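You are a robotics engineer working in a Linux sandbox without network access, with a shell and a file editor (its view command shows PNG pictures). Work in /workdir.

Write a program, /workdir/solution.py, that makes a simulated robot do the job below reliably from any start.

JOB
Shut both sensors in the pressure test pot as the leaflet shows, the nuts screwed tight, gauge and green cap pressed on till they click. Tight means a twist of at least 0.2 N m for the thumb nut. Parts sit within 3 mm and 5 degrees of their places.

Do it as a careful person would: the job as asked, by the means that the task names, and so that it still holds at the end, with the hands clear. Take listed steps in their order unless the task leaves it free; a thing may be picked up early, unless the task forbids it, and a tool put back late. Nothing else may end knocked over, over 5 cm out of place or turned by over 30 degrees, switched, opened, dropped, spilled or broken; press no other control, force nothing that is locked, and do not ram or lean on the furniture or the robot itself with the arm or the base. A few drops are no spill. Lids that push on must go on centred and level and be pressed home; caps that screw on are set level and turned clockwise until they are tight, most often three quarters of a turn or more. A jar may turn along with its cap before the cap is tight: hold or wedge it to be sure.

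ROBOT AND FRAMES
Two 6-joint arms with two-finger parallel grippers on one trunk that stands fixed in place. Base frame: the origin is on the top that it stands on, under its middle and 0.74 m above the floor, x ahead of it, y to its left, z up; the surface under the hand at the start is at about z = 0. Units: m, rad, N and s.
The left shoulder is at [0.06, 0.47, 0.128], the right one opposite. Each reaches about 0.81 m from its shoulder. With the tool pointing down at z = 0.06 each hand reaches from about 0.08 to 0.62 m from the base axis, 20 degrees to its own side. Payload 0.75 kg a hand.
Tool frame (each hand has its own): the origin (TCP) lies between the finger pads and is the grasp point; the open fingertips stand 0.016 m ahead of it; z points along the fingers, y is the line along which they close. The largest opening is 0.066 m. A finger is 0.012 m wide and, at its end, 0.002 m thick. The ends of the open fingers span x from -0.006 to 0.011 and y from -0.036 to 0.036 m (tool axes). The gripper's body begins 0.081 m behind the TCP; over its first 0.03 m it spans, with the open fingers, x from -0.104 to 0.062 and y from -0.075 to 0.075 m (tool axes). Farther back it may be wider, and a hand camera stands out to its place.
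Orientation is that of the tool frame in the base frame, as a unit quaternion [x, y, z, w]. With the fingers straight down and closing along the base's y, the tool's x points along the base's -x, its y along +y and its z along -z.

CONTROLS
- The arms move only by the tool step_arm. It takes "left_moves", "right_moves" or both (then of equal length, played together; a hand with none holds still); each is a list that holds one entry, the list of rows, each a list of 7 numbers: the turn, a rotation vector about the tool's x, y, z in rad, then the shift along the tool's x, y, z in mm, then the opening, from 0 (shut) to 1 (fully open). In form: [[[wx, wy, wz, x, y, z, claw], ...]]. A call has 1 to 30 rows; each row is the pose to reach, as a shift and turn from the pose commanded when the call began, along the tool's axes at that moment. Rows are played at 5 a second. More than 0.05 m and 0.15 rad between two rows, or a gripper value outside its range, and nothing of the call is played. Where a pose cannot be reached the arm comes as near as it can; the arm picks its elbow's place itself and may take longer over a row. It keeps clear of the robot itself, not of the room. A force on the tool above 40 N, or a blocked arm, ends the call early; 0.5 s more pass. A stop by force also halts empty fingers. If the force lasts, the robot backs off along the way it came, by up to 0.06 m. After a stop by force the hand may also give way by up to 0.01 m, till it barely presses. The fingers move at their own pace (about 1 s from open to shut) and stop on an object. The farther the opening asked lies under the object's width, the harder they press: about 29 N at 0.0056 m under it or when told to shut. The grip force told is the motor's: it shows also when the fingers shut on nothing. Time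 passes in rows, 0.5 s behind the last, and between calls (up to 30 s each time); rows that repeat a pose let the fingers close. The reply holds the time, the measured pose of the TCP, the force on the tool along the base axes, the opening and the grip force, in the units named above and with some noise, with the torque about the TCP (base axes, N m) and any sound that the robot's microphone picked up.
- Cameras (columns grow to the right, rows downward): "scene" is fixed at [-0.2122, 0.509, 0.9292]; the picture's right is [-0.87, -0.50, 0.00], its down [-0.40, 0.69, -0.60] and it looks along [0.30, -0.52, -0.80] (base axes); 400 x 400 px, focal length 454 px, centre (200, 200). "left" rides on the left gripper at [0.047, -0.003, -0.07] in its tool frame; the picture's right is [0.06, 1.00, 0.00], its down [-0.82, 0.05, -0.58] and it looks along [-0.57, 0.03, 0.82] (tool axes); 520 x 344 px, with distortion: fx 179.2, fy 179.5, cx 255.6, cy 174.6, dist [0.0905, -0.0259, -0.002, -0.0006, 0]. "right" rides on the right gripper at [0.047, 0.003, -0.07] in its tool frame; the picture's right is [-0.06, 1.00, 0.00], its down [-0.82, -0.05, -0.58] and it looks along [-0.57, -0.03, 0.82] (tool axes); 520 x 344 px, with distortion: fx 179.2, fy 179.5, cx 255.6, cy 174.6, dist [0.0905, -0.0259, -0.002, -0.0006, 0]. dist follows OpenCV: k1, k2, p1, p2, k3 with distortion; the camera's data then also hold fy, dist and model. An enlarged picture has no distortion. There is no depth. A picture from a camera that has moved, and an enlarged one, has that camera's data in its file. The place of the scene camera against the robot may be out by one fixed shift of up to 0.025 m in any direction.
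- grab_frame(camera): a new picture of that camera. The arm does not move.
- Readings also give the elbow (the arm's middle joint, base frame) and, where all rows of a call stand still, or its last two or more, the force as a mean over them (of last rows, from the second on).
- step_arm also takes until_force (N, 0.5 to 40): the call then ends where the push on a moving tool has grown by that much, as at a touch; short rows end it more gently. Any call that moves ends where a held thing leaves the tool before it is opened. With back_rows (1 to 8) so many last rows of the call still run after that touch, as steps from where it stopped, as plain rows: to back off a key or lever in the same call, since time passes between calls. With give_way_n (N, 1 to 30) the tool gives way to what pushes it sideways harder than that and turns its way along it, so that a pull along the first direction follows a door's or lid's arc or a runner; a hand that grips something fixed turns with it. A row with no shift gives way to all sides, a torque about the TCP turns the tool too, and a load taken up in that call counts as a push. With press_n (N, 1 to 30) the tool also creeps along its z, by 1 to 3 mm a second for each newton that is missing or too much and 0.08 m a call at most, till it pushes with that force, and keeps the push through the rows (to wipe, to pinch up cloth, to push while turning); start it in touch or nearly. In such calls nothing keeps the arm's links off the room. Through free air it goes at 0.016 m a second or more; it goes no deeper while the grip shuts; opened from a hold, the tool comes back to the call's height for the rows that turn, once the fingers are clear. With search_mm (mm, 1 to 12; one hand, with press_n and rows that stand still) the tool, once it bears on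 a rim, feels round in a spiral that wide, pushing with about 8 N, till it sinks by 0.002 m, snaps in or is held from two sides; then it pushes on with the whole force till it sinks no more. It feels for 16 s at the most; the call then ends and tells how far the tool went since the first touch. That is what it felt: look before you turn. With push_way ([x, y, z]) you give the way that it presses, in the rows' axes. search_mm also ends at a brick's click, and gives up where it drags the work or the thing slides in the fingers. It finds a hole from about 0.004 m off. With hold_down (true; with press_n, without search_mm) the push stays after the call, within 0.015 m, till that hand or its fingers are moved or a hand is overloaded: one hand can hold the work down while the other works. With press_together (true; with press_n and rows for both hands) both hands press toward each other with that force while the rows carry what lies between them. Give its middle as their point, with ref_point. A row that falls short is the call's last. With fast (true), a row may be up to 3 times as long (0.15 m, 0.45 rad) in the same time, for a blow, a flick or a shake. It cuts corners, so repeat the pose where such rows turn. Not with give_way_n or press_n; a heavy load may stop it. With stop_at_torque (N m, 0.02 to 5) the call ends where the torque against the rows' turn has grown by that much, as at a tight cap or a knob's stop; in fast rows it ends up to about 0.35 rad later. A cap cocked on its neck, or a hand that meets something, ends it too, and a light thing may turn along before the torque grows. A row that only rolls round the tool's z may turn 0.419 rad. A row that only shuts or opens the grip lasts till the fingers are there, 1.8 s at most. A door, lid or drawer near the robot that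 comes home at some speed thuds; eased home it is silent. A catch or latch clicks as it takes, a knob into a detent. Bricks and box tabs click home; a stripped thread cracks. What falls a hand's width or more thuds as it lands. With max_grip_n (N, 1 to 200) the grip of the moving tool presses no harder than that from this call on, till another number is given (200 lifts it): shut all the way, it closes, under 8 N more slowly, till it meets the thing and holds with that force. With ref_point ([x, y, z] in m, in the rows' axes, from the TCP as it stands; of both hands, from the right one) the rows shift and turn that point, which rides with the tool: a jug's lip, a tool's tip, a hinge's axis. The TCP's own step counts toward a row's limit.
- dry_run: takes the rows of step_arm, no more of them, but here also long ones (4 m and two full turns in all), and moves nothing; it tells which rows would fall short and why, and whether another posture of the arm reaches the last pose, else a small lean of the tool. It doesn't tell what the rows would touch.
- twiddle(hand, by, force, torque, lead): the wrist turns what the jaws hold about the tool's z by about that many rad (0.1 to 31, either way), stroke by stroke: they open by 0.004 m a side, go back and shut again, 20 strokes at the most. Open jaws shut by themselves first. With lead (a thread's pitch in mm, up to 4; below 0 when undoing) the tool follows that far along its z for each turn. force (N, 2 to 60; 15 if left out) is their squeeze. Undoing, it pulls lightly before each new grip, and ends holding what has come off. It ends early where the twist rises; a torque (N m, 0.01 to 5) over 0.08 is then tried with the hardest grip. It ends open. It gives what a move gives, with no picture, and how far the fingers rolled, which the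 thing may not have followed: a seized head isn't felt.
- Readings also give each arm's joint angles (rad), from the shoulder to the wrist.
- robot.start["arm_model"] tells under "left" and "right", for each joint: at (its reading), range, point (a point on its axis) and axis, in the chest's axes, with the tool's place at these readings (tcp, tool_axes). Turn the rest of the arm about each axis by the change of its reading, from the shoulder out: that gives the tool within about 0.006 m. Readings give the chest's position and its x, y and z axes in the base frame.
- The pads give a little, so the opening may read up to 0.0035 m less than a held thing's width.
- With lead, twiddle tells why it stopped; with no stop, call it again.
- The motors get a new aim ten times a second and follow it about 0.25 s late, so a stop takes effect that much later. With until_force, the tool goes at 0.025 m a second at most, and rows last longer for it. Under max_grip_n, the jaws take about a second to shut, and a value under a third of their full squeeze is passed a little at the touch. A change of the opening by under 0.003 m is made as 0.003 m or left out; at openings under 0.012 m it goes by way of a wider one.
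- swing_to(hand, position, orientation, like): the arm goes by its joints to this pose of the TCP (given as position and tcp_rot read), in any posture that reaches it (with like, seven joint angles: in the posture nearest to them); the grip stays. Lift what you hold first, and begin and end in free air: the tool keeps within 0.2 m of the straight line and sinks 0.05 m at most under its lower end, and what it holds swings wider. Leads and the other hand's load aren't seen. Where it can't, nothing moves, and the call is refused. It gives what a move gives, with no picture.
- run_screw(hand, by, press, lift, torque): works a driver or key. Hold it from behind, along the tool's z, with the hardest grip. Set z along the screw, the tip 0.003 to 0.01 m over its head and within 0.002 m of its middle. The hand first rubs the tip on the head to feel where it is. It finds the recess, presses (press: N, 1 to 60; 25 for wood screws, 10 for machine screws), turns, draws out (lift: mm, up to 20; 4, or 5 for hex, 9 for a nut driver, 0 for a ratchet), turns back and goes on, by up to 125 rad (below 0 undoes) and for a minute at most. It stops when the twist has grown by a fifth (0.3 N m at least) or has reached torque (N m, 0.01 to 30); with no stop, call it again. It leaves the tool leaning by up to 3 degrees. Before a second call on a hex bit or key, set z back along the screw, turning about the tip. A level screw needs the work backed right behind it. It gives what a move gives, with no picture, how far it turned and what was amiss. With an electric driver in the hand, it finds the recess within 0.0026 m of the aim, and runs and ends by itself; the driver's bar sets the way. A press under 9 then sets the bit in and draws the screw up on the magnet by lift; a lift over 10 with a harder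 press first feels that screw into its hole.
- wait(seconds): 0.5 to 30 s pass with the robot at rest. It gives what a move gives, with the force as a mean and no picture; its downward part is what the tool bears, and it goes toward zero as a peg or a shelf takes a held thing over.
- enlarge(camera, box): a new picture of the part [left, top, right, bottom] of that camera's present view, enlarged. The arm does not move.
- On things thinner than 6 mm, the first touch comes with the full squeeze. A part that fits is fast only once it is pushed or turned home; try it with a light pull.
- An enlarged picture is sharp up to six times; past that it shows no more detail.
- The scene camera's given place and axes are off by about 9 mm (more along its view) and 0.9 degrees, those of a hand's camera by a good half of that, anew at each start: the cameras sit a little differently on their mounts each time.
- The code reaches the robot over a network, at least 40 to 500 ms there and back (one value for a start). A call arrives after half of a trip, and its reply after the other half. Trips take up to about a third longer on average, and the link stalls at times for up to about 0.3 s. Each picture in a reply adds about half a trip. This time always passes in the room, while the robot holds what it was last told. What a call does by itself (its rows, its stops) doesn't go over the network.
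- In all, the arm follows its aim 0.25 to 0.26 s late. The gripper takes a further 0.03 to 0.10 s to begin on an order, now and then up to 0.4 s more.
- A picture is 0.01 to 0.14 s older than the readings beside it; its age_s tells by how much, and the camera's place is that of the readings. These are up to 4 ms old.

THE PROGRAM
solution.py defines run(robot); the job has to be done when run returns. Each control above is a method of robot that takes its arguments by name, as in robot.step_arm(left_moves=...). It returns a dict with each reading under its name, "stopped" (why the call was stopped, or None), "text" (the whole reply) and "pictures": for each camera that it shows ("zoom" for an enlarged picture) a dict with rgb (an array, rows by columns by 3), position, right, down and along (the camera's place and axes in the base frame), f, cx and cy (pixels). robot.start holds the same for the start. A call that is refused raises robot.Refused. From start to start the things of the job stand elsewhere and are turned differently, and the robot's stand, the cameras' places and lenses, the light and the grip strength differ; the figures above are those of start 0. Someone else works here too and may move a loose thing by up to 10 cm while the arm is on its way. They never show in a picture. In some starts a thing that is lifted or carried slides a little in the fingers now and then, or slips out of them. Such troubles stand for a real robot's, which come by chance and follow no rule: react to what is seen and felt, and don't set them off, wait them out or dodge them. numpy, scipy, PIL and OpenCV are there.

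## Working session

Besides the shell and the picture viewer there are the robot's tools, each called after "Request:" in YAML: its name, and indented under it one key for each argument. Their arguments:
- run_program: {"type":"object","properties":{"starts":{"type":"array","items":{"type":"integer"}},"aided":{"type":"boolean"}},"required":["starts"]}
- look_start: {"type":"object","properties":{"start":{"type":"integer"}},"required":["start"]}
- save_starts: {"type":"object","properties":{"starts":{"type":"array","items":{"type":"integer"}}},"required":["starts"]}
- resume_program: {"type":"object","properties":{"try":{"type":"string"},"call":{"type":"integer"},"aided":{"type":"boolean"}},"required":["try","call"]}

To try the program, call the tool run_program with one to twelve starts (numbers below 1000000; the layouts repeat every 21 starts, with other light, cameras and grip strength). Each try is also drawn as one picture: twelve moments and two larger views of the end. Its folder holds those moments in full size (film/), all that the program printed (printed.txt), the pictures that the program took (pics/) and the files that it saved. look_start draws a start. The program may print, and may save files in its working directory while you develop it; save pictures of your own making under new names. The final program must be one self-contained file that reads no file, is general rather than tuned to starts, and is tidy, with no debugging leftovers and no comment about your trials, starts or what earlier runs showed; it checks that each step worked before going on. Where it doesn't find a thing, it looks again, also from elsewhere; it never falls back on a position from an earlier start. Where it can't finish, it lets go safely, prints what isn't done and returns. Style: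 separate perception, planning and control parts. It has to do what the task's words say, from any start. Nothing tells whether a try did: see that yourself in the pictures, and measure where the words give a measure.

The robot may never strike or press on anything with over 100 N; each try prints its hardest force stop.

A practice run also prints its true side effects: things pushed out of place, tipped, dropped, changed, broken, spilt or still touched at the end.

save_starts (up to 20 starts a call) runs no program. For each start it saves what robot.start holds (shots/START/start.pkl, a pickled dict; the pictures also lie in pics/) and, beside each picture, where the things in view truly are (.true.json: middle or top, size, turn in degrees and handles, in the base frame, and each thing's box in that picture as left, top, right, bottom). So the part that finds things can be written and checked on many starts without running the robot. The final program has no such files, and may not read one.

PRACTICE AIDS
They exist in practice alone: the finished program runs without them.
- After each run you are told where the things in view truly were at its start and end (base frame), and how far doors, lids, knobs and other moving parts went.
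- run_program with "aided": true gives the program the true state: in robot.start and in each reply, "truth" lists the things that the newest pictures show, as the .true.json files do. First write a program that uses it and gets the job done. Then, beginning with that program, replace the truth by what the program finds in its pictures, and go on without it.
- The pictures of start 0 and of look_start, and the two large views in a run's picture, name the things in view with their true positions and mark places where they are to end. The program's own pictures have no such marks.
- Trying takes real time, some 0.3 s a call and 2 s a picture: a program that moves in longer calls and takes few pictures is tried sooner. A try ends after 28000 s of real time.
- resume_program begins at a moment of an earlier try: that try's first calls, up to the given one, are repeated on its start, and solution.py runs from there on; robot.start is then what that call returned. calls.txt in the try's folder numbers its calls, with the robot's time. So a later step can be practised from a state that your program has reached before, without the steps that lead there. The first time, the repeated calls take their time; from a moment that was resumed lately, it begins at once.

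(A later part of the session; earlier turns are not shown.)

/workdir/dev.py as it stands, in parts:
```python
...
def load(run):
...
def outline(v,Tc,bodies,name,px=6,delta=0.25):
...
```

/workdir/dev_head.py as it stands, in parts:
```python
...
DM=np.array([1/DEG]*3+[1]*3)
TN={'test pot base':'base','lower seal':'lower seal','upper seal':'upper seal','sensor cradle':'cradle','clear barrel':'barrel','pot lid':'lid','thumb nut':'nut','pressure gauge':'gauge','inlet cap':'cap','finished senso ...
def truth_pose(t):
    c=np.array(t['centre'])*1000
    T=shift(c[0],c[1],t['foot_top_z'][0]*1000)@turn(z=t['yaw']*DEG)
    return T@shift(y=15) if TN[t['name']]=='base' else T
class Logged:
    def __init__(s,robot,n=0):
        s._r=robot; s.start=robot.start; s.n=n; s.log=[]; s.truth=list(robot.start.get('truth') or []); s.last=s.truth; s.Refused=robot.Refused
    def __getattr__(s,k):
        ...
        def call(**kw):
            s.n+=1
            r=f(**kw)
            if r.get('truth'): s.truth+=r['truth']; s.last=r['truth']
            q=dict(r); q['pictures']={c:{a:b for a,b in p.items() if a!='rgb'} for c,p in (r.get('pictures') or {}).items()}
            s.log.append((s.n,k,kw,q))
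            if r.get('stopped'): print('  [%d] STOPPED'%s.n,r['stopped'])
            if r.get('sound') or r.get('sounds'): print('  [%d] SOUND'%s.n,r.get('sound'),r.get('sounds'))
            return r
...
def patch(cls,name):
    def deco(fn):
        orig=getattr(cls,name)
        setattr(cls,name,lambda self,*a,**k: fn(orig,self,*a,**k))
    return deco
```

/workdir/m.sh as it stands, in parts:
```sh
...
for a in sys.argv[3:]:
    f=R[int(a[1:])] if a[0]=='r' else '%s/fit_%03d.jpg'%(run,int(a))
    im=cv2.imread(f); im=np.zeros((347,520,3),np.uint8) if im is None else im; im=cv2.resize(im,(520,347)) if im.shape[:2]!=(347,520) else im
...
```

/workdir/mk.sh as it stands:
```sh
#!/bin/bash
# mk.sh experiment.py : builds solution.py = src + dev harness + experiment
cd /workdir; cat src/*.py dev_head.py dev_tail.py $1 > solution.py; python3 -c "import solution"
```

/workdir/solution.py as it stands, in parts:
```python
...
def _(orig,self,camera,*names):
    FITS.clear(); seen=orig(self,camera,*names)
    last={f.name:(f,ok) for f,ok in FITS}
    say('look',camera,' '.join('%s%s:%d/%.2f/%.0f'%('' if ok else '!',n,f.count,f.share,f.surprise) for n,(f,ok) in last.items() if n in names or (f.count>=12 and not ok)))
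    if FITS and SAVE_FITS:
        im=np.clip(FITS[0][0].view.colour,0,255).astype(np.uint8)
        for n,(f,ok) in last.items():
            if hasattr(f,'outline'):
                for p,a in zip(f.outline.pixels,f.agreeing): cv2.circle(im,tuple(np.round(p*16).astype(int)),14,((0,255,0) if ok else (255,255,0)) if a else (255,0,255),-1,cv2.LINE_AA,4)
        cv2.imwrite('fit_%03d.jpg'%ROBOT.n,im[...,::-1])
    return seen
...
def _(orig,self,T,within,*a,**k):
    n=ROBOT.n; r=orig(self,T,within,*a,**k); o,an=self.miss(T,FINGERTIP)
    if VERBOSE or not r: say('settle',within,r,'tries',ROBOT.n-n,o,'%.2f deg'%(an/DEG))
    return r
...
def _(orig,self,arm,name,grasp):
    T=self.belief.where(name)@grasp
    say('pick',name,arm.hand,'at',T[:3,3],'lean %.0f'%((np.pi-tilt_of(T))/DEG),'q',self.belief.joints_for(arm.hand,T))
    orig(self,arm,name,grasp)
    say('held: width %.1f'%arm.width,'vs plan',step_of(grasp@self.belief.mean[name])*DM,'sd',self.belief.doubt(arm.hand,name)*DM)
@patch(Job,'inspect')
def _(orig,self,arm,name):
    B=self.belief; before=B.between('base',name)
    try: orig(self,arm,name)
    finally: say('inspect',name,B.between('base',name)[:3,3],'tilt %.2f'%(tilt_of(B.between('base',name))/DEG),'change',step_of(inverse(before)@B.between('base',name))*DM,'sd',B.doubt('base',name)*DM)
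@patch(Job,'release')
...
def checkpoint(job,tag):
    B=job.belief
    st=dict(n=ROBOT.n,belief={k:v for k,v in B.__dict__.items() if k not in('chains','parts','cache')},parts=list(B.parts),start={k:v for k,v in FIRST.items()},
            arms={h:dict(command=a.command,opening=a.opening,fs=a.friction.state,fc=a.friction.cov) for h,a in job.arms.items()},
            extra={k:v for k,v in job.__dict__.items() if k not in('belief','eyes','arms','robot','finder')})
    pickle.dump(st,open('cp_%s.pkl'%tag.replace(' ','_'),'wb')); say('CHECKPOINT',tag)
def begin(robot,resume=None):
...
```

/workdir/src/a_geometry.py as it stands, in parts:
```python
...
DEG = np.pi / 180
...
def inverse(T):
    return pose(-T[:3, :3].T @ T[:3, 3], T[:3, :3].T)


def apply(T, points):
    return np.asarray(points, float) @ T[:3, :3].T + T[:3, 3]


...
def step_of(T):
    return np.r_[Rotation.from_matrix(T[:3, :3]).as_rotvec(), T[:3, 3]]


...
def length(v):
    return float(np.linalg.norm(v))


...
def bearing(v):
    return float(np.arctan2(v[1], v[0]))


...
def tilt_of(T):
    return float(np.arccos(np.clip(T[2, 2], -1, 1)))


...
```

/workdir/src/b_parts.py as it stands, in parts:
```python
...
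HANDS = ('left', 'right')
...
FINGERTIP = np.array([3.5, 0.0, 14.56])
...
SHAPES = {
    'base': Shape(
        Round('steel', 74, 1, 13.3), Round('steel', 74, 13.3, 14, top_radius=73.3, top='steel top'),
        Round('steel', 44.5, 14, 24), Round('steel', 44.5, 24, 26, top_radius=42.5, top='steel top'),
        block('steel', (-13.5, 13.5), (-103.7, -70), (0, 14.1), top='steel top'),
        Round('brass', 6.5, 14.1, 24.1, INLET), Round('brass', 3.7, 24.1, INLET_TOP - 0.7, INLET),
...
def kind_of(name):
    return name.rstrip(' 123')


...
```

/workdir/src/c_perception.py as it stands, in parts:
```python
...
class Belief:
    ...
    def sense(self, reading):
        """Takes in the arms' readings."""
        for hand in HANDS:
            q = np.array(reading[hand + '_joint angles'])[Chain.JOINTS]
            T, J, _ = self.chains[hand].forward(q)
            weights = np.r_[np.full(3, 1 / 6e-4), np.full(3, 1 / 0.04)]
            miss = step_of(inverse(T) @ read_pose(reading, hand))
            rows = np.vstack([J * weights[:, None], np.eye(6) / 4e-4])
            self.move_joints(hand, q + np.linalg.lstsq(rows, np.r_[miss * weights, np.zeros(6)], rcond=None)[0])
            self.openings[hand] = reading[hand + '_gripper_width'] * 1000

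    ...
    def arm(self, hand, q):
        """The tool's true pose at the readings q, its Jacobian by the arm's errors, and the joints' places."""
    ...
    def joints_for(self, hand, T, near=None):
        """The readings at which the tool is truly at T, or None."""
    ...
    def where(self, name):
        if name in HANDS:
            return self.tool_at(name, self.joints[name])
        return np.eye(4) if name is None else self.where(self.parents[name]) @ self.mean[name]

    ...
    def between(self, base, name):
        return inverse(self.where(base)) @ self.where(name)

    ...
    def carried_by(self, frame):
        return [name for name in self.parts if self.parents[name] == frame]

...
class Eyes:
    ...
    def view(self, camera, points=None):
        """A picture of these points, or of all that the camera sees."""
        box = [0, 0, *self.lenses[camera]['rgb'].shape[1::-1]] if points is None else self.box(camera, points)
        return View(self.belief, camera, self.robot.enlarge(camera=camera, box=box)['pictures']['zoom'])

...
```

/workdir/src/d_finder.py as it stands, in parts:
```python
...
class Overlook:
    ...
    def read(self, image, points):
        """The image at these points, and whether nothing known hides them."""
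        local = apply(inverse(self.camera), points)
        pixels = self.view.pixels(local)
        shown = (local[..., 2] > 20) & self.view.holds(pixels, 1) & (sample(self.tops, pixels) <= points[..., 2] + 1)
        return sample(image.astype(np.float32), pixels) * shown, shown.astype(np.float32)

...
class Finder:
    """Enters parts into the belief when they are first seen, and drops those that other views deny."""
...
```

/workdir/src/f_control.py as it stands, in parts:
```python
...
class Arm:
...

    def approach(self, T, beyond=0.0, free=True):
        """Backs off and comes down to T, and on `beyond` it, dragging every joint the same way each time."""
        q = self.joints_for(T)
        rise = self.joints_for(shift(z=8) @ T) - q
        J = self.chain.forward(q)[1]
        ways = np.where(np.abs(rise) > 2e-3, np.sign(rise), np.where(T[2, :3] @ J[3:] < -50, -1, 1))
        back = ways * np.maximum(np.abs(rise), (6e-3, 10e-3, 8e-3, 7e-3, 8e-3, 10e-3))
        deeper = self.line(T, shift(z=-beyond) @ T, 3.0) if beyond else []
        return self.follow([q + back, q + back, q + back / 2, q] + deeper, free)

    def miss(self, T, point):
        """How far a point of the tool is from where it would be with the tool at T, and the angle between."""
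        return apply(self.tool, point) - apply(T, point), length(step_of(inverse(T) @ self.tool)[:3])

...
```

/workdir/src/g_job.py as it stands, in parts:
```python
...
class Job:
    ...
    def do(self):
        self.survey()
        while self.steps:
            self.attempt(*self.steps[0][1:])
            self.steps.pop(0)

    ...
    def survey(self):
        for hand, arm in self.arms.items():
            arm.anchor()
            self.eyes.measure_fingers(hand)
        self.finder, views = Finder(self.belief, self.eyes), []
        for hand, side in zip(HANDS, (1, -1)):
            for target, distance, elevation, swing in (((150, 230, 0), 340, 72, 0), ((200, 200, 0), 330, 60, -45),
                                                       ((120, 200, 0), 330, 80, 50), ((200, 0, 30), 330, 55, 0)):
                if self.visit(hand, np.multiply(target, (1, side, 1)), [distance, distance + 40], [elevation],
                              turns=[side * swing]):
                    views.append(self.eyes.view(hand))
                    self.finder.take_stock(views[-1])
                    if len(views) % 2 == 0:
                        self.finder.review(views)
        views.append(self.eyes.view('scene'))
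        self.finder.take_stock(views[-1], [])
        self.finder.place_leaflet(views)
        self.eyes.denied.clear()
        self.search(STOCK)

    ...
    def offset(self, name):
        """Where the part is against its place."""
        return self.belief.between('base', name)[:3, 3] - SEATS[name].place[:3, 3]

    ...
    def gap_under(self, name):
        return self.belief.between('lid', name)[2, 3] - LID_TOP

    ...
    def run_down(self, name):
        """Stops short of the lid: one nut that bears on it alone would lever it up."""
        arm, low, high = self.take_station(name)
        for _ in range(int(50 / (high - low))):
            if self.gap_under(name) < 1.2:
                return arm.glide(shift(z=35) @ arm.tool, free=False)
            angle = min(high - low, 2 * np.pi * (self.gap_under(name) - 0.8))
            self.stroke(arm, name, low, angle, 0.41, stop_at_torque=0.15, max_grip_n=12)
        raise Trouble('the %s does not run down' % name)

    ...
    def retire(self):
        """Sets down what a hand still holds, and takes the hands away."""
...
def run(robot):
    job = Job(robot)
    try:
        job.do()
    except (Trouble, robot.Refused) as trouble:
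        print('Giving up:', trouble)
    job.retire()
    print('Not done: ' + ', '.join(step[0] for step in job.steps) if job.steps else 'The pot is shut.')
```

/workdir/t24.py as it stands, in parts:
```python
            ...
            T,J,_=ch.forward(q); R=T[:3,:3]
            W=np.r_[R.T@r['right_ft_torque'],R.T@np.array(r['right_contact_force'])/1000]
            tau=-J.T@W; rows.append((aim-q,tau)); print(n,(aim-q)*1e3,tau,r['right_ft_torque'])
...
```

```bash
cd /workdir; df -h . | tail -1; du -sh runs; cat > dev_tail.py <<'E'

# ---------------------------------------------------------------- dev reporting
ROBOT=None; LOG=None; _print=print
def say(*a):
    _print('[%d|%.0fs]'%(ROBOT.n,ROBOT.t),*a,file=LOG,flush=True)
def print(*a):
    say(*a); _print('[%d]'%ROBOT.n,*a)
def truth_for(B,name):
    c=[t for t in ROBOT.last if TN.get(t['name'])==kind_of(name)]
    if not c: return {}
    mid=apply(B.where(name),SHAPES[kind_of(name)].middle)
    t=min(c,key=lambda t:length(np.array(t['centre'])*1000-mid))
    return {k:v for k,v in t.items() if k in('centre','tilt','yaw','foot_top_z')}
FITS=[]
@patch(Eyes,'good')
def _(orig,self,fit):
    ok=orig(self,fit); FITS.append((fit,ok)); return ok
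def show_fits(tag,names):
    last={f.name:(f,ok) for f,ok in FITS}
    say(tag,' '.join('%s%s:%d/%.2f/%.0f'%('' if ok else '!',n,f.count,f.share,f.surprise) for n,(f,ok) in last.items() if n in names or (f.count>=20 and not ok and f.share<0.3)))
    if FITS:
        im=np.clip(FITS[0][0].view.colour,0,255).astype(np.uint8)
        for n,(f,ok) in last.items():
            if hasattr(f,'outline'):
                for p,a in zip(f.outline.pixels,f.agreeing): cv2.circle(im,tuple(np.round(p*16).astype(int)),14,((0,255,0) if ok else (255,255,0)) if a else (255,0,255),-1,cv2.LINE_AA,4)
        cv2.imwrite('fit_%03d.jpg'%ROBOT.n,im[...,::-1])
@patch(Eyes,'look')
def _(orig,self,camera,*names):
    FITS.clear(); seen=orig(self,camera,*names); show_fits('  look '+camera,names); return seen
@patch(Finder,'take_stock')
def _(orig,self,view,*a):
    FITS.clear(); orig(self,view,*a); show_fits('  stock '+view.camera,()); say('  votes',{n:v for n,v in self.votes.items() if n in self.belief.parts})
@patch(Arm,'settle')
def _(orig,self,T,within,*a,**k):
    n=ROBOT.n; r=orig(self,T,within,*a,**k); o,an=self.miss(T,FINGERTIP)
    if not r: say('  settle',within,r,'tries',ROBOT.n-n,o,'%.2f deg'%(an/DEG))
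    return r
@patch(Arm,'approach')
def _(orig,self,T,beyond=0.0,free=True):
    r=orig(self,T,beyond,free)
    if beyond:
        for n in self.belief.carried_by(self.hand): say('  peck',n,JOB.offset(n),'F',self.reply[self.hand+'_contact_force'])
    return r
@patch(Arm,'push')
def _(orig,self,T,force,point):
    r=orig(self,T,force,point); o,an=self.miss(T,point)
    say('  push',force,[JOB.offset(n) for n in self.belief.carried_by(self.hand)],'miss',o,'%.2f deg'%(an/DEG),'F',self.reply[self.hand+'_contact_force'],self.heard); return r
@patch(Job,'pick')
def _(orig,self,arm,name,grasp):
    T=self.belief.where(name)@grasp
    say('pick',name,arm.hand,'at',T[:3,3],'lean %.0f'%((np.pi-tilt_of(T))/DEG),'q',self.belief.joints_for(arm.hand,T))
    orig(self,arm,name,grasp)
    say('held: width %.1f'%arm.width,'vs plan',step_of(grasp@self.belief.mean[name])*DM)
@patch(Job,'inspect')
def _(orig,self,arm,name):
    B=self.belief; before=B.between('base',name)
    try: orig(self,arm,name)
    finally: say('inspect',name,self.offset(name),'tilt %.2f'%(tilt_of(B.between('base',name))/DEG),'change',step_of(inverse(before)@B.between('base',name))*DM)
@patch(Job,'release')
def _(orig,self,arm,name,*a):
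    say('release',name,self.offset(name),'F',arm.reply[arm.hand+'_contact_force']); return orig(self,arm,name,*a)
@patch(Job,'stroke')
def _(orig,self,arm,name,low,angle,*a,**k):
    k0=len(ROBOT.log); B=self.belief; b0=B.where('base')
    try: return orig(self,arm,name,low,angle,*a,**k)
    finally:
        rs=[r for n,kind,kw,r in ROBOT.log[k0:] if 'stop_at_torque' in kw]
        if rs: r=rs[-1]; say('stroke',name,arm.hand,'low %.1f by %.2f turned %.2f'%(low,angle,r[arm.hand+'_joint angles'][6]-low),'w %.1f'%(r[arm.hand+'_gripper_width']*1e3),'Tz',r[arm.hand+'_ft_torque'][2],'stop' if r['stopped'] else '','gap %.2f'%self.gap_under(name),'pot',(step_of(inverse(b0)@B.where('base'))*DM)[2:5],'lid tilt %.1f'%(tilt_of(B.between('base','lid'))/DEG))
@patch(Job,'attempt')
def _(orig,self,step,name):
    B=self.belief; checkpoint(self,'%02d'%len(self.steps)); say('=====',self.steps[0][0])
    try: orig(self,step,name)
    finally:
        if name in B.parts: say('DONE?',name,self.offset(name),'tilt %.1f'%(tilt_of(B.between('base',name))/DEG),'yaw %.1f'%(bearing(B.between('base',name)[:3,0])/DEG),'truth',truth_for(B,name))
@patch(Job,'survey')
def _(orig,self):
    if self.finder is None:
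        orig(self); report(self)
def report(job):
    B=job.belief; out=[]
    for n in B.parts:
        c=[truth_pose(t) for t in ROBOT.truth[::-1] if TN.get(t['name'])==kind_of(n)]
        if c: out.append('%s %s'%(n,np.round((B.where(n)-min(c,key=lambda T:length(T[:3,3]-B.where(n)[:3,3])))[:3,3],0)))
    say('errors',' '.join(out))
    for h in HANDS: say('  ',h,B.mean[h+' joints']/DEG,'cam',step_of(inverse(B.mounts[h])@B.mean[h+' camera'])*DM,'fr',job.arms[h].friction.state.T[0]*1e3,job.arms[h].friction.state.T[1])
def checkpoint(job,tag):
    B=job.belief
    st=dict(n=ROBOT.n,belief={k:v for k,v in B.__dict__.items() if k not in('chains','parts','cache')},parts=list(B.parts),start={k:v for k,v in FIRST.items()},
            arms={h:dict(command=a.command,opening=a.opening,fs=a.friction.state,fc=a.friction.cov) for h,a in job.arms.items()},
            extra={k:v for k,v in job.__dict__.items() if k not in('belief','eyes','arms','robot','finder','steps')},left=len(job.steps),votes=job.finder.votes)
    pickle.dump(st,open('cp_%s.pkl'%tag.replace(' ','_'),'wb')); say('CHECKPOINT',tag)
def begin(robot,resume=None):
    global ROBOT,FIRST,LOG,JOB
    LOG=open('log.txt','w'); ROBOT=Logged(robot); FIRST=robot.start
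    if not resume:
        JOB=Job(ROBOT); return JOB
    st=pickle.load(open(resume,'rb')); FIRST=ROBOT.start=st['start']; ROBOT.n=st['n']
    JOB=job=Job(ROBOT); B=job.belief; B.__dict__.update(st['belief']); B.parts={n:SHAPES[kind_of(n)] for n in st['parts']}; job.__dict__.update(st['extra'])
    job.finder=Finder(B,job.eyes); job.finder.votes=st.get('votes') or {n:3 for n in B.parts}; job.steps=job.steps[-st.get('left',0):]
    for h,a in job.arms.items():
        d=st['arms'][h]; a.command,a.opening,a.friction.state,a.friction.cov=d['command'],d['opening'],d['fs'],d['fc']
    return job
def finish(job):
    report(job); pickle.dump(ROBOT.log,open('log.pkl','wb'))
def full(job):
    try:
        try: job.do()
        except (Trouble,ROBOT.Refused) as t: print('Giving up:',t); say(traceback.format_exc())
        job.retire()
        print('Not done: %d steps from %s'%(len(job.steps),job.steps[0][0]) if job.steps else 'The pot is shut.')
    except Exception: print(traceback.format_exc()[-600:]); say(traceback.format_exc())
    finish(job)
E
python3 - <<'E'
p='/workdir/dev_head.py'; s=open(p).read()
s=s.replace("s._r=robot;","s._r=robot; s.t=0;").replace("            r=f(**kw)\n","            r=f(**kw); s.t=r.get('t',s.t)\n")
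s=s.replace("if r.get('stopped'): print('  [%d] STOPPED'%s.n,r['stopped'])","if r.get('stopped') and 'torque grew' not in r['stopped']: print('STOPPED',r['stopped'][:110])")
s=s.replace("if r.get('sound') or r.get('sounds'): print('  [%d] SOUND'%s.n,r.get('sound'),r.get('sounds'))","if r.get('heard'): say('HEARD',r['heard'])")
open(p,'w').write(s)
E
cat > x.py <<'E'
def run(robot):
    job=begin(robot,'/workdir/runs/031_start0/cp_lid.pkl'); job.steps=job.steps[7:]
    full(job)
E
./mk.sh x.py
```

```text
/dev/vda        252G  2.1G   80G   3% /
626M	runs
```

Request:
resume_program:
  try: "031_start0"
  call: 139
  aided: true

```text
start 0: the program ran to its end; ended at 1168 s after 432 calls; force stops 0; side effects: none; picture: runs/037_start0/film.png
truly, at the start (base frame, m): test pot base middle [0.195, -0.022, 0.065], turned -90.0 degrees; lower seal middle [0.031, 0.144, 0.012], turned -80.0 degrees; sensor cradle middle [-0.01, 0.258, 0.01], turned -88.0 degrees; finished sensor middle [0.041, -0.19, 0.038], turned -68.0 degrees; finished sensor middle [0.072, -0.177, 0.038], turned -68.0 degrees; clear barrel middle [0.189, 0.306, 0.045], turned -89.0 degrees; upper seal middle [0.254, 0.171, 0.004], turned -85.0 degrees; pot lid middle [0.273, -0.213, 0.018], turned -80.0 degrees; thumb nut middle [0.216, -0.366, 0.008], turned -96.0 degrees; thumb nut middle [0.164, -0.373, 0.008], turned -81.0 degrees; thumb nut middle [0.292, -0.349, 0.008], turned -85.0 degrees; pressure gauge middle [0.085, -0.254, 0.027], turned -68.0 degrees; safety goggles middle [0.6, 0.54, 0.037], turned -76.0 degrees; sensor holder middle [0.068, -0.212, 0.008], turned -68.0 degrees; leaflet middle [0.499, -0.048, 0.133], turned -98.0 degrees
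truly, at the end (base frame, m): test pot base middle [0.193, -0.022, 0.065], turned -91.0 degrees; lower seal middle [0.208, -0.023, 0.017], turned -72.0 degrees; sensor cradle middle [-0.01, 0.258, 0.01], turned -88.0 degrees; finished sensor middle [0.041, -0.19, 0.038], turned -68.0 degrees; finished sensor middle [0.072, -0.177, 0.038], turned -68.0 degrees; clear barrel middle [0.208, -0.022, 0.065], turned -95.0 degrees; pot lid middle [0.208, -0.022, 0.125], turned -91.0 degrees; thumb nut middle [0.27, -0.023, 0.128], turned 153.0 degrees; thumb nut middle [0.177, 0.032, 0.128], turned -116.0 degrees; thumb nut middle [0.176, -0.076, 0.128], turned -128.0 degrees; pressure gauge middle [0.208, -0.022, 0.153], turned -77.0 degrees; inlet cap middle [0.117, -0.021, 0.031], turned 51.0 degrees; sensor holder middle [0.068, -0.212, 0.008], turned -68.0 degrees; leaflet middle [0.499, -0.048, 0.133], turned -98.0 degrees
[571] The pot is shut.
```

```bash
cd /workdir; grep -v '\]   look' runs/037_start0/log.txt | cut -c1-200
```

```text
[139|0s] CHECKPOINT 14
[139|0s] ===== put on nut 1
[140|276s] pick nut 1 right at [ 223.15 -367.87   18.14] lean 15 q [ 0.4  -0.1   2.49  0.21  0.98  0.43]
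[151|296s] held: width 23.9 vs plan [ 1.95 -0.71  0.09 -0.12  0.45 -0.54]
[154|302s] inspect nut 1 [-0.94 -0.34 28.66] tilt 0.22 change [-0.03 -0.04  0.11 -0.62 -0.44  0.64]
[158|308s] inspect nut 1 [-0.16  0.61 15.6 ] tilt 0.05 change [-0.16 -0.05  0.1  -0.51 -0.31 -0.21]
[160|314s]   peck nut 1 [ 0.14 -0.21  5.89] F [3.4, 7.5, 2.7]
[162|314s] inspect nut 1 [-0.37  0.12  5.87] tilt 0.28 change [-0.01  0.08  0.12 -0.59 -0.13 -0.02]
[162|314s] release nut 1 [-0.37  0.12  5.87] F [3.4, 7.5, 2.7]
[166|319s] DONE? nut 1 [-0.01  0.24  5.77] tilt 0.2 yaw -45.0 truth {'centre': [0.272, -0.022, 0.134], 'yaw': -135.0, 'tilt': 0, 'foot_top_z': [0.127, 0.142]}
[166|319s] CHECKPOINT 13
[166|319s] ===== run down nut 1
[179|352s] stroke nut 1 right low -2.7 by 5.40 turned 5.39 w 23.9 Tz 0.01  gap 5.22 pot [-0.2  -0.02  0.04] lid tilt 0.3
[186|366s] stroke nut 1 right low -2.7 by 5.40 turned 5.39 w 22.6 Tz 0.04  gap 4.35 pot [-0.05  0.08  0.05] lid tilt 0.3
[193|380s] stroke nut 1 right low -2.7 by 5.40 turned 5.39 w 22.6 Tz 0.04  gap 3.45 pot [-0.09  0.28  0.47] lid tilt 0.3
[201|397s] stroke nut 1 right low -2.7 by 5.40 turned 5.39 w 23.1 Tz 0.05  gap 2.57 pot [0.15 0.1  0.27] lid tilt 0.3
[208|411s] stroke nut 1 right low -2.7 by 5.40 turned 5.39 w 23.4 Tz 0.06  gap 1.66 pot [-0.12  0.25  0.25] lid tilt 0.2
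[215|426s] stroke nut 1 right low -2.7 by 5.40 turned 5.39 w 24.2 Tz 0.0  gap 0.80 pot [ 0.36 -0.17  0.53] lid tilt 0.2
[216|428s] DONE? nut 1 [0.05 0.57 0.5 ] tilt 0.5 yaw -45.0 truth {'centre': [0.274, -0.022, 0.129], 'yaw': 172.0, 'tilt': 0, 'foot_top_z': [0.122, 0.137]}
[216|428s] CHECKPOINT 12
[216|428s] ===== put on nut 2
[217|431s] pick nut 2 right at [ 169.9  -369.77   18.25] lean 15 q [ 0.71 -0.21  2.61  0.06  1.    0.03]
[229|454s] held: width 22.4 vs plan [ 2.25  0.46  0.18 -0.35  0.5  -0.07]
[233|464s] inspect nut 2 [ 0.56  1.43 25.68] tilt 0.68 change [-0.04 -0.46  0.12 -0.75 -0.42  0.24]
[238|472s] inspect nut 2 [-0.57  1.54 16.12] tilt 0.17 change [-0.12  0.03  0.13 -0.64 -0.39 -0.21]
[241|480s]   peck nut 2 [-0.05 -0.81  8.18] F [0.3, 1.4, 2.2]
[242|483s]   peck nut 2 [-0.32 -1.45  8.25] F [-0.6, -0.4, 1.6]
[245|485s] inspect nut 2 [-2.08 -0.89 12.2 ] tilt 1.28 change [ 0.18 -1.04  0.1  -0.57 -0.87 -1.89]
[247|491s]   peck nut 2 [-0.7  -1.63  6.39] F [-1.3, -0.6, -5.3]
[249|491s] inspect nut 2 [ 0.34 -0.42  5.88] tilt 1.18 change [ 1.37  0.54  0.03 -1.21  1.04 -0.5 ]
[249|491s] release nut 2 [ 0.34 -0.42  5.88] F [-1.3, -0.6, -5.3]
[253|496s] DONE? nut 2 [ 0.04 -0.23  5.94] tilt 0.6 yaw -90.0 truth {'centre': [0.18, 0.032, 0.134], 'yaw': -173.0, 'tilt': 0, 'foot_top_z': [0.127, 0.142]}
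[253|496s] CHECKPOINT 11
[253|496s] ===== run down nut 2
[268|534s] stroke nut 2 right low -2.7 by 5.40 turned 5.39 w 23.9 Tz 0.01  gap 5.62 pot [ 0.17 -0.    0.03] lid tilt 0.2
[275|548s] stroke nut 2 right low -2.7 by 5.40 turned 5.38 w 24.4 Tz 0.04  gap 4.95 pot [ 0.1  -0.05 -0.23] lid tilt 0.2
[283|564s] stroke nut 2 right low -2.7 by 5.40 turned 5.38 w 22.6 Tz 0.02  gap 4.16 pot [-0.07 -0.11 -0.15] lid tilt 0.2
[290|580s] stroke nut 2 right low -2.7 by 5.40 turned 5.39 w 22.6 Tz 0.03  gap 3.29 pot [ 0.07 -0.03 -0.06] lid tilt 0.2
[297|594s] stroke nut 2 right low -2.7 by 5.40 turned 5.38 w 22.6 Tz 0.03  gap 2.41 pot [ 0.01  0.1  -0.1 ] lid tilt 0.2
[304|608s] stroke nut 2 right low -2.7 by 5.40 turned 5.39 w 23.1 Tz 0.04  gap 1.57 pot [ 0.04 -0.26 -0.82] lid tilt 0.2
[311|622s] stroke nut 2 right low -2.7 by 4.83 turned 4.82 w 23.4 Tz 0.08  gap 0.82 pot [ 0.3   0.04 -0.57] lid tilt 0.2
[312|625s] DONE? nut 2 [ 0.39 -0.14  0.81] tilt 1.4 yaw -90.0 truth {'centre': [0.177, 0.032, 0.129], 'yaw': -102.0, 'tilt': 0, 'foot_top_z': [0.122, 0.137]}
[312|625s] CHECKPOINT 10
[312|625s] ===== put on nut 3
[313|629s] pick nut 3 right at [ 293.62 -347.31   19.25] lean 0 q [ 0.47 -0.05  2.38  0.04  0.8  -0.64]
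[325|652s] held: width 23.1 vs plan [ 5.41 -2.36  1.92  0.05  0.81 -0.01]
[328|658s] inspect nut 3 [ 0.49  1.11 27.49] tilt 0.07 change [-0.07  0.37  0.14 -0.37  0.68 -0.33]
[332|664s] inspect nut 3 [-0.51 -0.24 15.75] tilt 0.19 change [ 0.01 -0.01  0.1   0.35 -0.66 -0.07]
[337|677s]   peck nut 3 [-0.28  0.39  7.38] F [1.5, 4.2, -0.1]
[338|680s]   peck nut 3 [ 0.12 -0.07  6.66] F [0.8, -2.2, -3.3]
[340|680s] inspect nut 3 [ 0.58 -0.07  6.88] tilt 0.20 change [ 0.23 -0.19  0.05  0.46  0.    0.22]
[340|680s] release nut 3 [ 0.58 -0.07  6.88] F [0.8, -2.2, -3.3]
[344|684s] DONE? nut 3 [ 0.09 -0.04  6.11] tilt 1.1 yaw -0.0 truth {'centre': [0.179, -0.076, 0.134], 'yaw': -100.0, 'tilt': 0, 'foot_top_z': [0.127, 0.142]}
[344|684s] CHECKPOINT 09
[344|684s] ===== run down nut 3
[357|712s] stroke nut 3 right low -2.7 by 5.40 turned 5.38 w 23.9 Tz 0.06  gap 5.15 pot [-0.02  0.04 -0.11] lid tilt 0.2
[364|726s] stroke nut 3 right low -2.7 by 5.40 turned 5.38 w 24.2 Tz 0.02  gap 4.36 pot [-0.01 -0.01 -0.07] lid tilt 0.2
[371|740s] stroke nut 3 right low -2.7 by 5.40 turned 5.38 w 24.4 Tz 0.0  gap 3.52 pot [-0.04  0.02 -0.  ] lid tilt 0.2
[378|755s] stroke nut 3 right low -2.7 by 5.40 turned 5.39 w 22.6 Tz 0.04  gap 2.69 pot [ 0.02 -0.23  0.16] lid tilt 0.2
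[385|769s] stroke nut 3 right low -2.7 by 5.40 turned 5.39 w 22.6 Tz 0.01  gap 1.86 pot [-0.01  0.05 -0.06] lid tilt 0.2
[392|784s] stroke nut 3 right low -2.7 by 5.40 turned 5.39 w 23.1 Tz -0.02  gap 0.95 pot [ 0.01  0.02 -0.03] lid tilt 0.2
[393|787s] DONE? nut 3 [0.21 0.21 1.15] tilt 0.2 yaw 0.0 truth {'centre': [0.179, -0.076, 0.129], 'yaw': -143.0, 'tilt': 0, 'foot_top_z': [0.122, 0.137]}
[393|787s] CHECKPOINT 08
[393|787s] ===== tighten nut 1
[405|819s] stroke nut 1 right low -2.7 by 2.70 turned 2.69 w 23.9 Tz 0.06  gap 0.54 pot [ 0.01 -0.12  0.02] lid tilt 0.2
[410|830s] stroke nut 1 right low -2.7 by 2.70 turned 2.68 w 22.4 Tz 0.07  gap 0.14 pot [-0.29  0.43  0.07] lid tilt 0.2
[418|849s] stroke nut 1 right low -2.7 by 2.70 turned 1.73 w 21.8 Tz -0.11 stop gap -0.06 pot [ 0.47 -0.03  0.58] lid tilt 0.2
[419|852s] DONE? nut 1 [-0.14  0.38 -0.22] tilt 0.4 yaw -45.0 truth {'centre': [0.272, -0.021, 0.128], 'yaw': 155.0, 'tilt': 0, 'foot_top_z': [0.121, 0.136]}
[419|852s] CHECKPOINT 07
[419|852s] ===== tighten nut 2
[431|880s] stroke nut 2 right low -2.7 by 2.70 turned 2.69 w 22.4 Tz 0.08  gap 0.45 pot [-0.24 -0.23 -0.1 ] lid tilt 0.2
[436|892s] stroke nut 2 right low -2.7 by 2.70 turned 2.68 w 22.1 Tz 0.16  gap 0.10 pot [-0.01 -0.03  0.  ] lid tilt 0.2
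[441|906s] stroke nut 2 right low -2.7 by 2.70 turned 1.80 w 21.8 Tz -0.11 stop gap 0.02 pot [-1.47 -0.99 -1.57] lid tilt 0.2
[442|909s] DONE? nut 2 [ 0.15 -0.25  0.15] tilt 1.2 yaw -90.0 truth {'centre': [0.178, 0.034, 0.128], 'yaw': -108.0, 'tilt': 0, 'foot_top_z': [0.121, 0.136]}
[442|909s] CHECKPOINT 06
[442|909s] ===== tighten nut 3
[451|929s] stroke nut 3 right low -2.7 by 2.70 turned 2.70 w 22.4 Tz 0.04  gap 0.39 pot [-0.   -0.1  -0.04] lid tilt 0.2
[456|941s] stroke nut 3 right low -2.7 by 2.70 turned 2.69 w 22.4 Tz 0.12  gap 0.05 pot [ 0.44  0.74 -0.29] lid tilt 0.2
[461|952s] stroke nut 3 right low -2.7 by 2.70 turned 1.10 w 22.4 Tz -0.09 stop gap 0.01 pot [ 0.01  0.04 -0.05] lid tilt 0.2
[462|954s] DONE? nut 3 [0.34 0.25 0.22] tilt 0.1 yaw 0.0 truth {'centre': [0.176, -0.075, 0.128], 'yaw': -122.0, 'tilt': 0, 'foot_top_z': [0.121, 0.136]}
[462|954s] CHECKPOINT 05
[462|954s] ===== tighten nut 1
[474|978s] stroke nut 1 right low -2.7 by 2.70 turned 0.05 w 22.6 Tz -0.02 stop gap 0.04 pot [-0.66  0.59  0.1 ] lid tilt 0.2
[475|981s] DONE? nut 1 [-0.04  0.28 -0.12] tilt 0.4 yaw -45.0 truth {'centre': [0.27, -0.023, 0.128], 'yaw': 153.0, 'tilt': 0, 'foot_top_z': [0.121, 0.136]}
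[475|981s] CHECKPOINT 04
[475|981s] ===== tighten nut 2
[486|1000s] stroke nut 2 right low -2.7 by 2.70 turned 0.19 w 22.4 Tz -0.19 stop gap 0.05 pot [ 0.02 -0.03 -0.03] lid tilt 0.2
[487|1002s] DONE? nut 2 [ 0.16 -0.15  0.18] tilt 1.0 yaw -90.0 truth {'centre': [0.178, 0.032, 0.128], 'yaw': -116.0, 'tilt': 0, 'foot_top_z': [0.121, 0.136]}
[487|1002s] CHECKPOINT 03
[487|1002s] ===== tighten nut 3
[497|1020s] stroke nut 3 right low -2.7 by 2.70 turned 0.41 w 22.4 Tz -0.06 stop gap 0.20 pot [ 0.11  0.13 -0.11] lid tilt 0.2
[498|1023s] DONE? nut 3 [0.33 0.22 0.4 ] tilt 0.5 yaw -0.0 truth {'centre': [0.176, -0.075, 0.128], 'yaw': -128.0, 'tilt': 0, 'foot_top_z': [0.121, 0.136]}
[498|1023s] CHECKPOINT 02
[498|1023s] ===== press on the gauge
[499|1025s] pick gauge right at [  86.4  -258.6    44.56] lean 0 q [ 1.42 -0.27  2.51  0.05  0.9   2.6 ]
[511|1054s] held: width 48.9 vs plan [-0.01 -0.02  0.76 -0.37 -0.06  0.32]
[514|1060s] inspect gauge [-1.66 -0.34 33.07] tilt 0.35 change [-0.02  0.08 -0.02  0.71  0.77  0.07]
[518|1065s] inspect gauge [-0.08  0.86 17.91] tilt 0.22 change [ 0.16 -0.14  0.01  0.29  1.3  -0.11]
[521|1074s]   peck gauge [0.19 0.1  8.58] F [3.5, 5.8, 1.3]
[524|1076s] inspect gauge [0.14 0.61 2.52] tilt 0.12 change [ 0.08 -0.07  0.14  0.05  0.87 -0.16]
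[525|1079s]   push 8 [array([-0.24, -0.18,  1.78])] miss [-0.18  0.24  1.26] 0.14 deg F [-0.5, -1.4, 15.4] 
[526|1081s] HEARD snap
[526|1081s]   push 15 [array([-0.4 ,  0.14,  1.01])] miss [0.15 0.4  1.01] 0.47 deg F [3.5, 12.4, 27.9] snap
[527|1083s]   push 12 [array([-0.37,  0.1 ,  0.93])] miss [0.11 0.37 0.93] 0.49 deg F [1.6, 8.6, 24.4] snap
[528|1084s] release gauge [-0.35  0.24  1.11] F [0.6, 2.6, 1.6]
[532|1088s] DONE? gauge [0.24 1.   1.07] tilt 0.9 yaw 15.0 truth {'centre': [0.208, -0.022, 0.153], 'yaw': -77.0, 'tilt': 0, 'foot_top_z': [0.132, 0.175]}
[532|1088s] CHECKPOINT 01
[532|1088s] ===== press on the cap
[533|1094s] pick cap right at [  97.91 -334.31   21.  ] lean 25 q [ 1.44 -0.11  2.55 -0.08  1.12  2.95]
[545|1116s] held: width 12.0 vs plan [-0.96 -1.09  0.07 -0.39 -0.12  1.09]
[548|1123s] inspect cap [ 0.04 -0.14 25.43] tilt 0.23 change [ 0.08  0.08  0.1   0.94 -0.78 -0.38]
[552|1128s] inspect cap [ 0.2   0.38 17.14] tilt 0.19 change [ 0.14  0.19  0.14 -0.07 -0.12 -0.26]
[556|1139s]   peck cap [-0.04 -0.61  6.85] F [0.4, -1.0, -1.1]
[558|1139s] inspect cap [ 0.04 -0.64  6.75] tilt 0.19 change [ 0.01  0.01  0.07 -0.08 -0.03 -0.11]
[559|1142s] HEARD snap
[559|1142s]   push 8 [array([ 0.65, -0.39, -0.13])] miss [-0.42 -0.65 -4.87] 1.21 deg F [3.1, 9.0, 7.7] snap
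[560|1144s]   push 12 [array([ 0.83, -0.78, -0.55])] miss [-0.79 -0.82 -0.54] 2.06 deg F [3.2, 8.9, 19.2] snap
[561|1145s] release cap [ 0.82 -0.71 -0.46] F [-0.9, 2.7, 1.0]
[565|1149s] DONE? cap [ 0.39 -0.26 -0.33] tilt 0.3 yaw 135.0 truth {'centre': [0.117, -0.021, 0.031], 'yaw': 51.0, 'tilt': 0, 'foot_top_z': [0.024, 0.038]}
[571|1168s] The pot is shut.
[571|1168s] errors base [-0. -1. -0.] lower seal [-0. -1. -1.] cradle [-0.  0.  1.] sensor 1 [-1. -2.  0.] sensor 2 [-1. -2. -0.] barrel [-0. -2. -1.] upper seal [-0. -2.  1.] lid [-0. -1. -1.] nut 1 
[571|1168s]    left [ 0.73  1.22 -0.88 -2.33 -0.16  1.34 -0.   -0.21  0.66 -0.03 -1.14  0.  ] cam [ 0.2  -0.03  0.18 -6.03 -1.57  1.7 ] fr [-1.65 -2.71 -1.26  3.96 -1.32 -1.95] [1.08 0.85 1.02 0.69 1.
[571|1168s]    right [ 0.91  0.88 -0.06 -2.6  -0.38 -0.    0.   -0.19 -0.05 -0.08 -0.45  0.  ] cam [ 0.09  0.06 -0.48  3.54  1.16 -5.24] fr [  8.93  11.83   5.25 -12.91  -2.97  13.83] [0.78 1.38 1.08 
```

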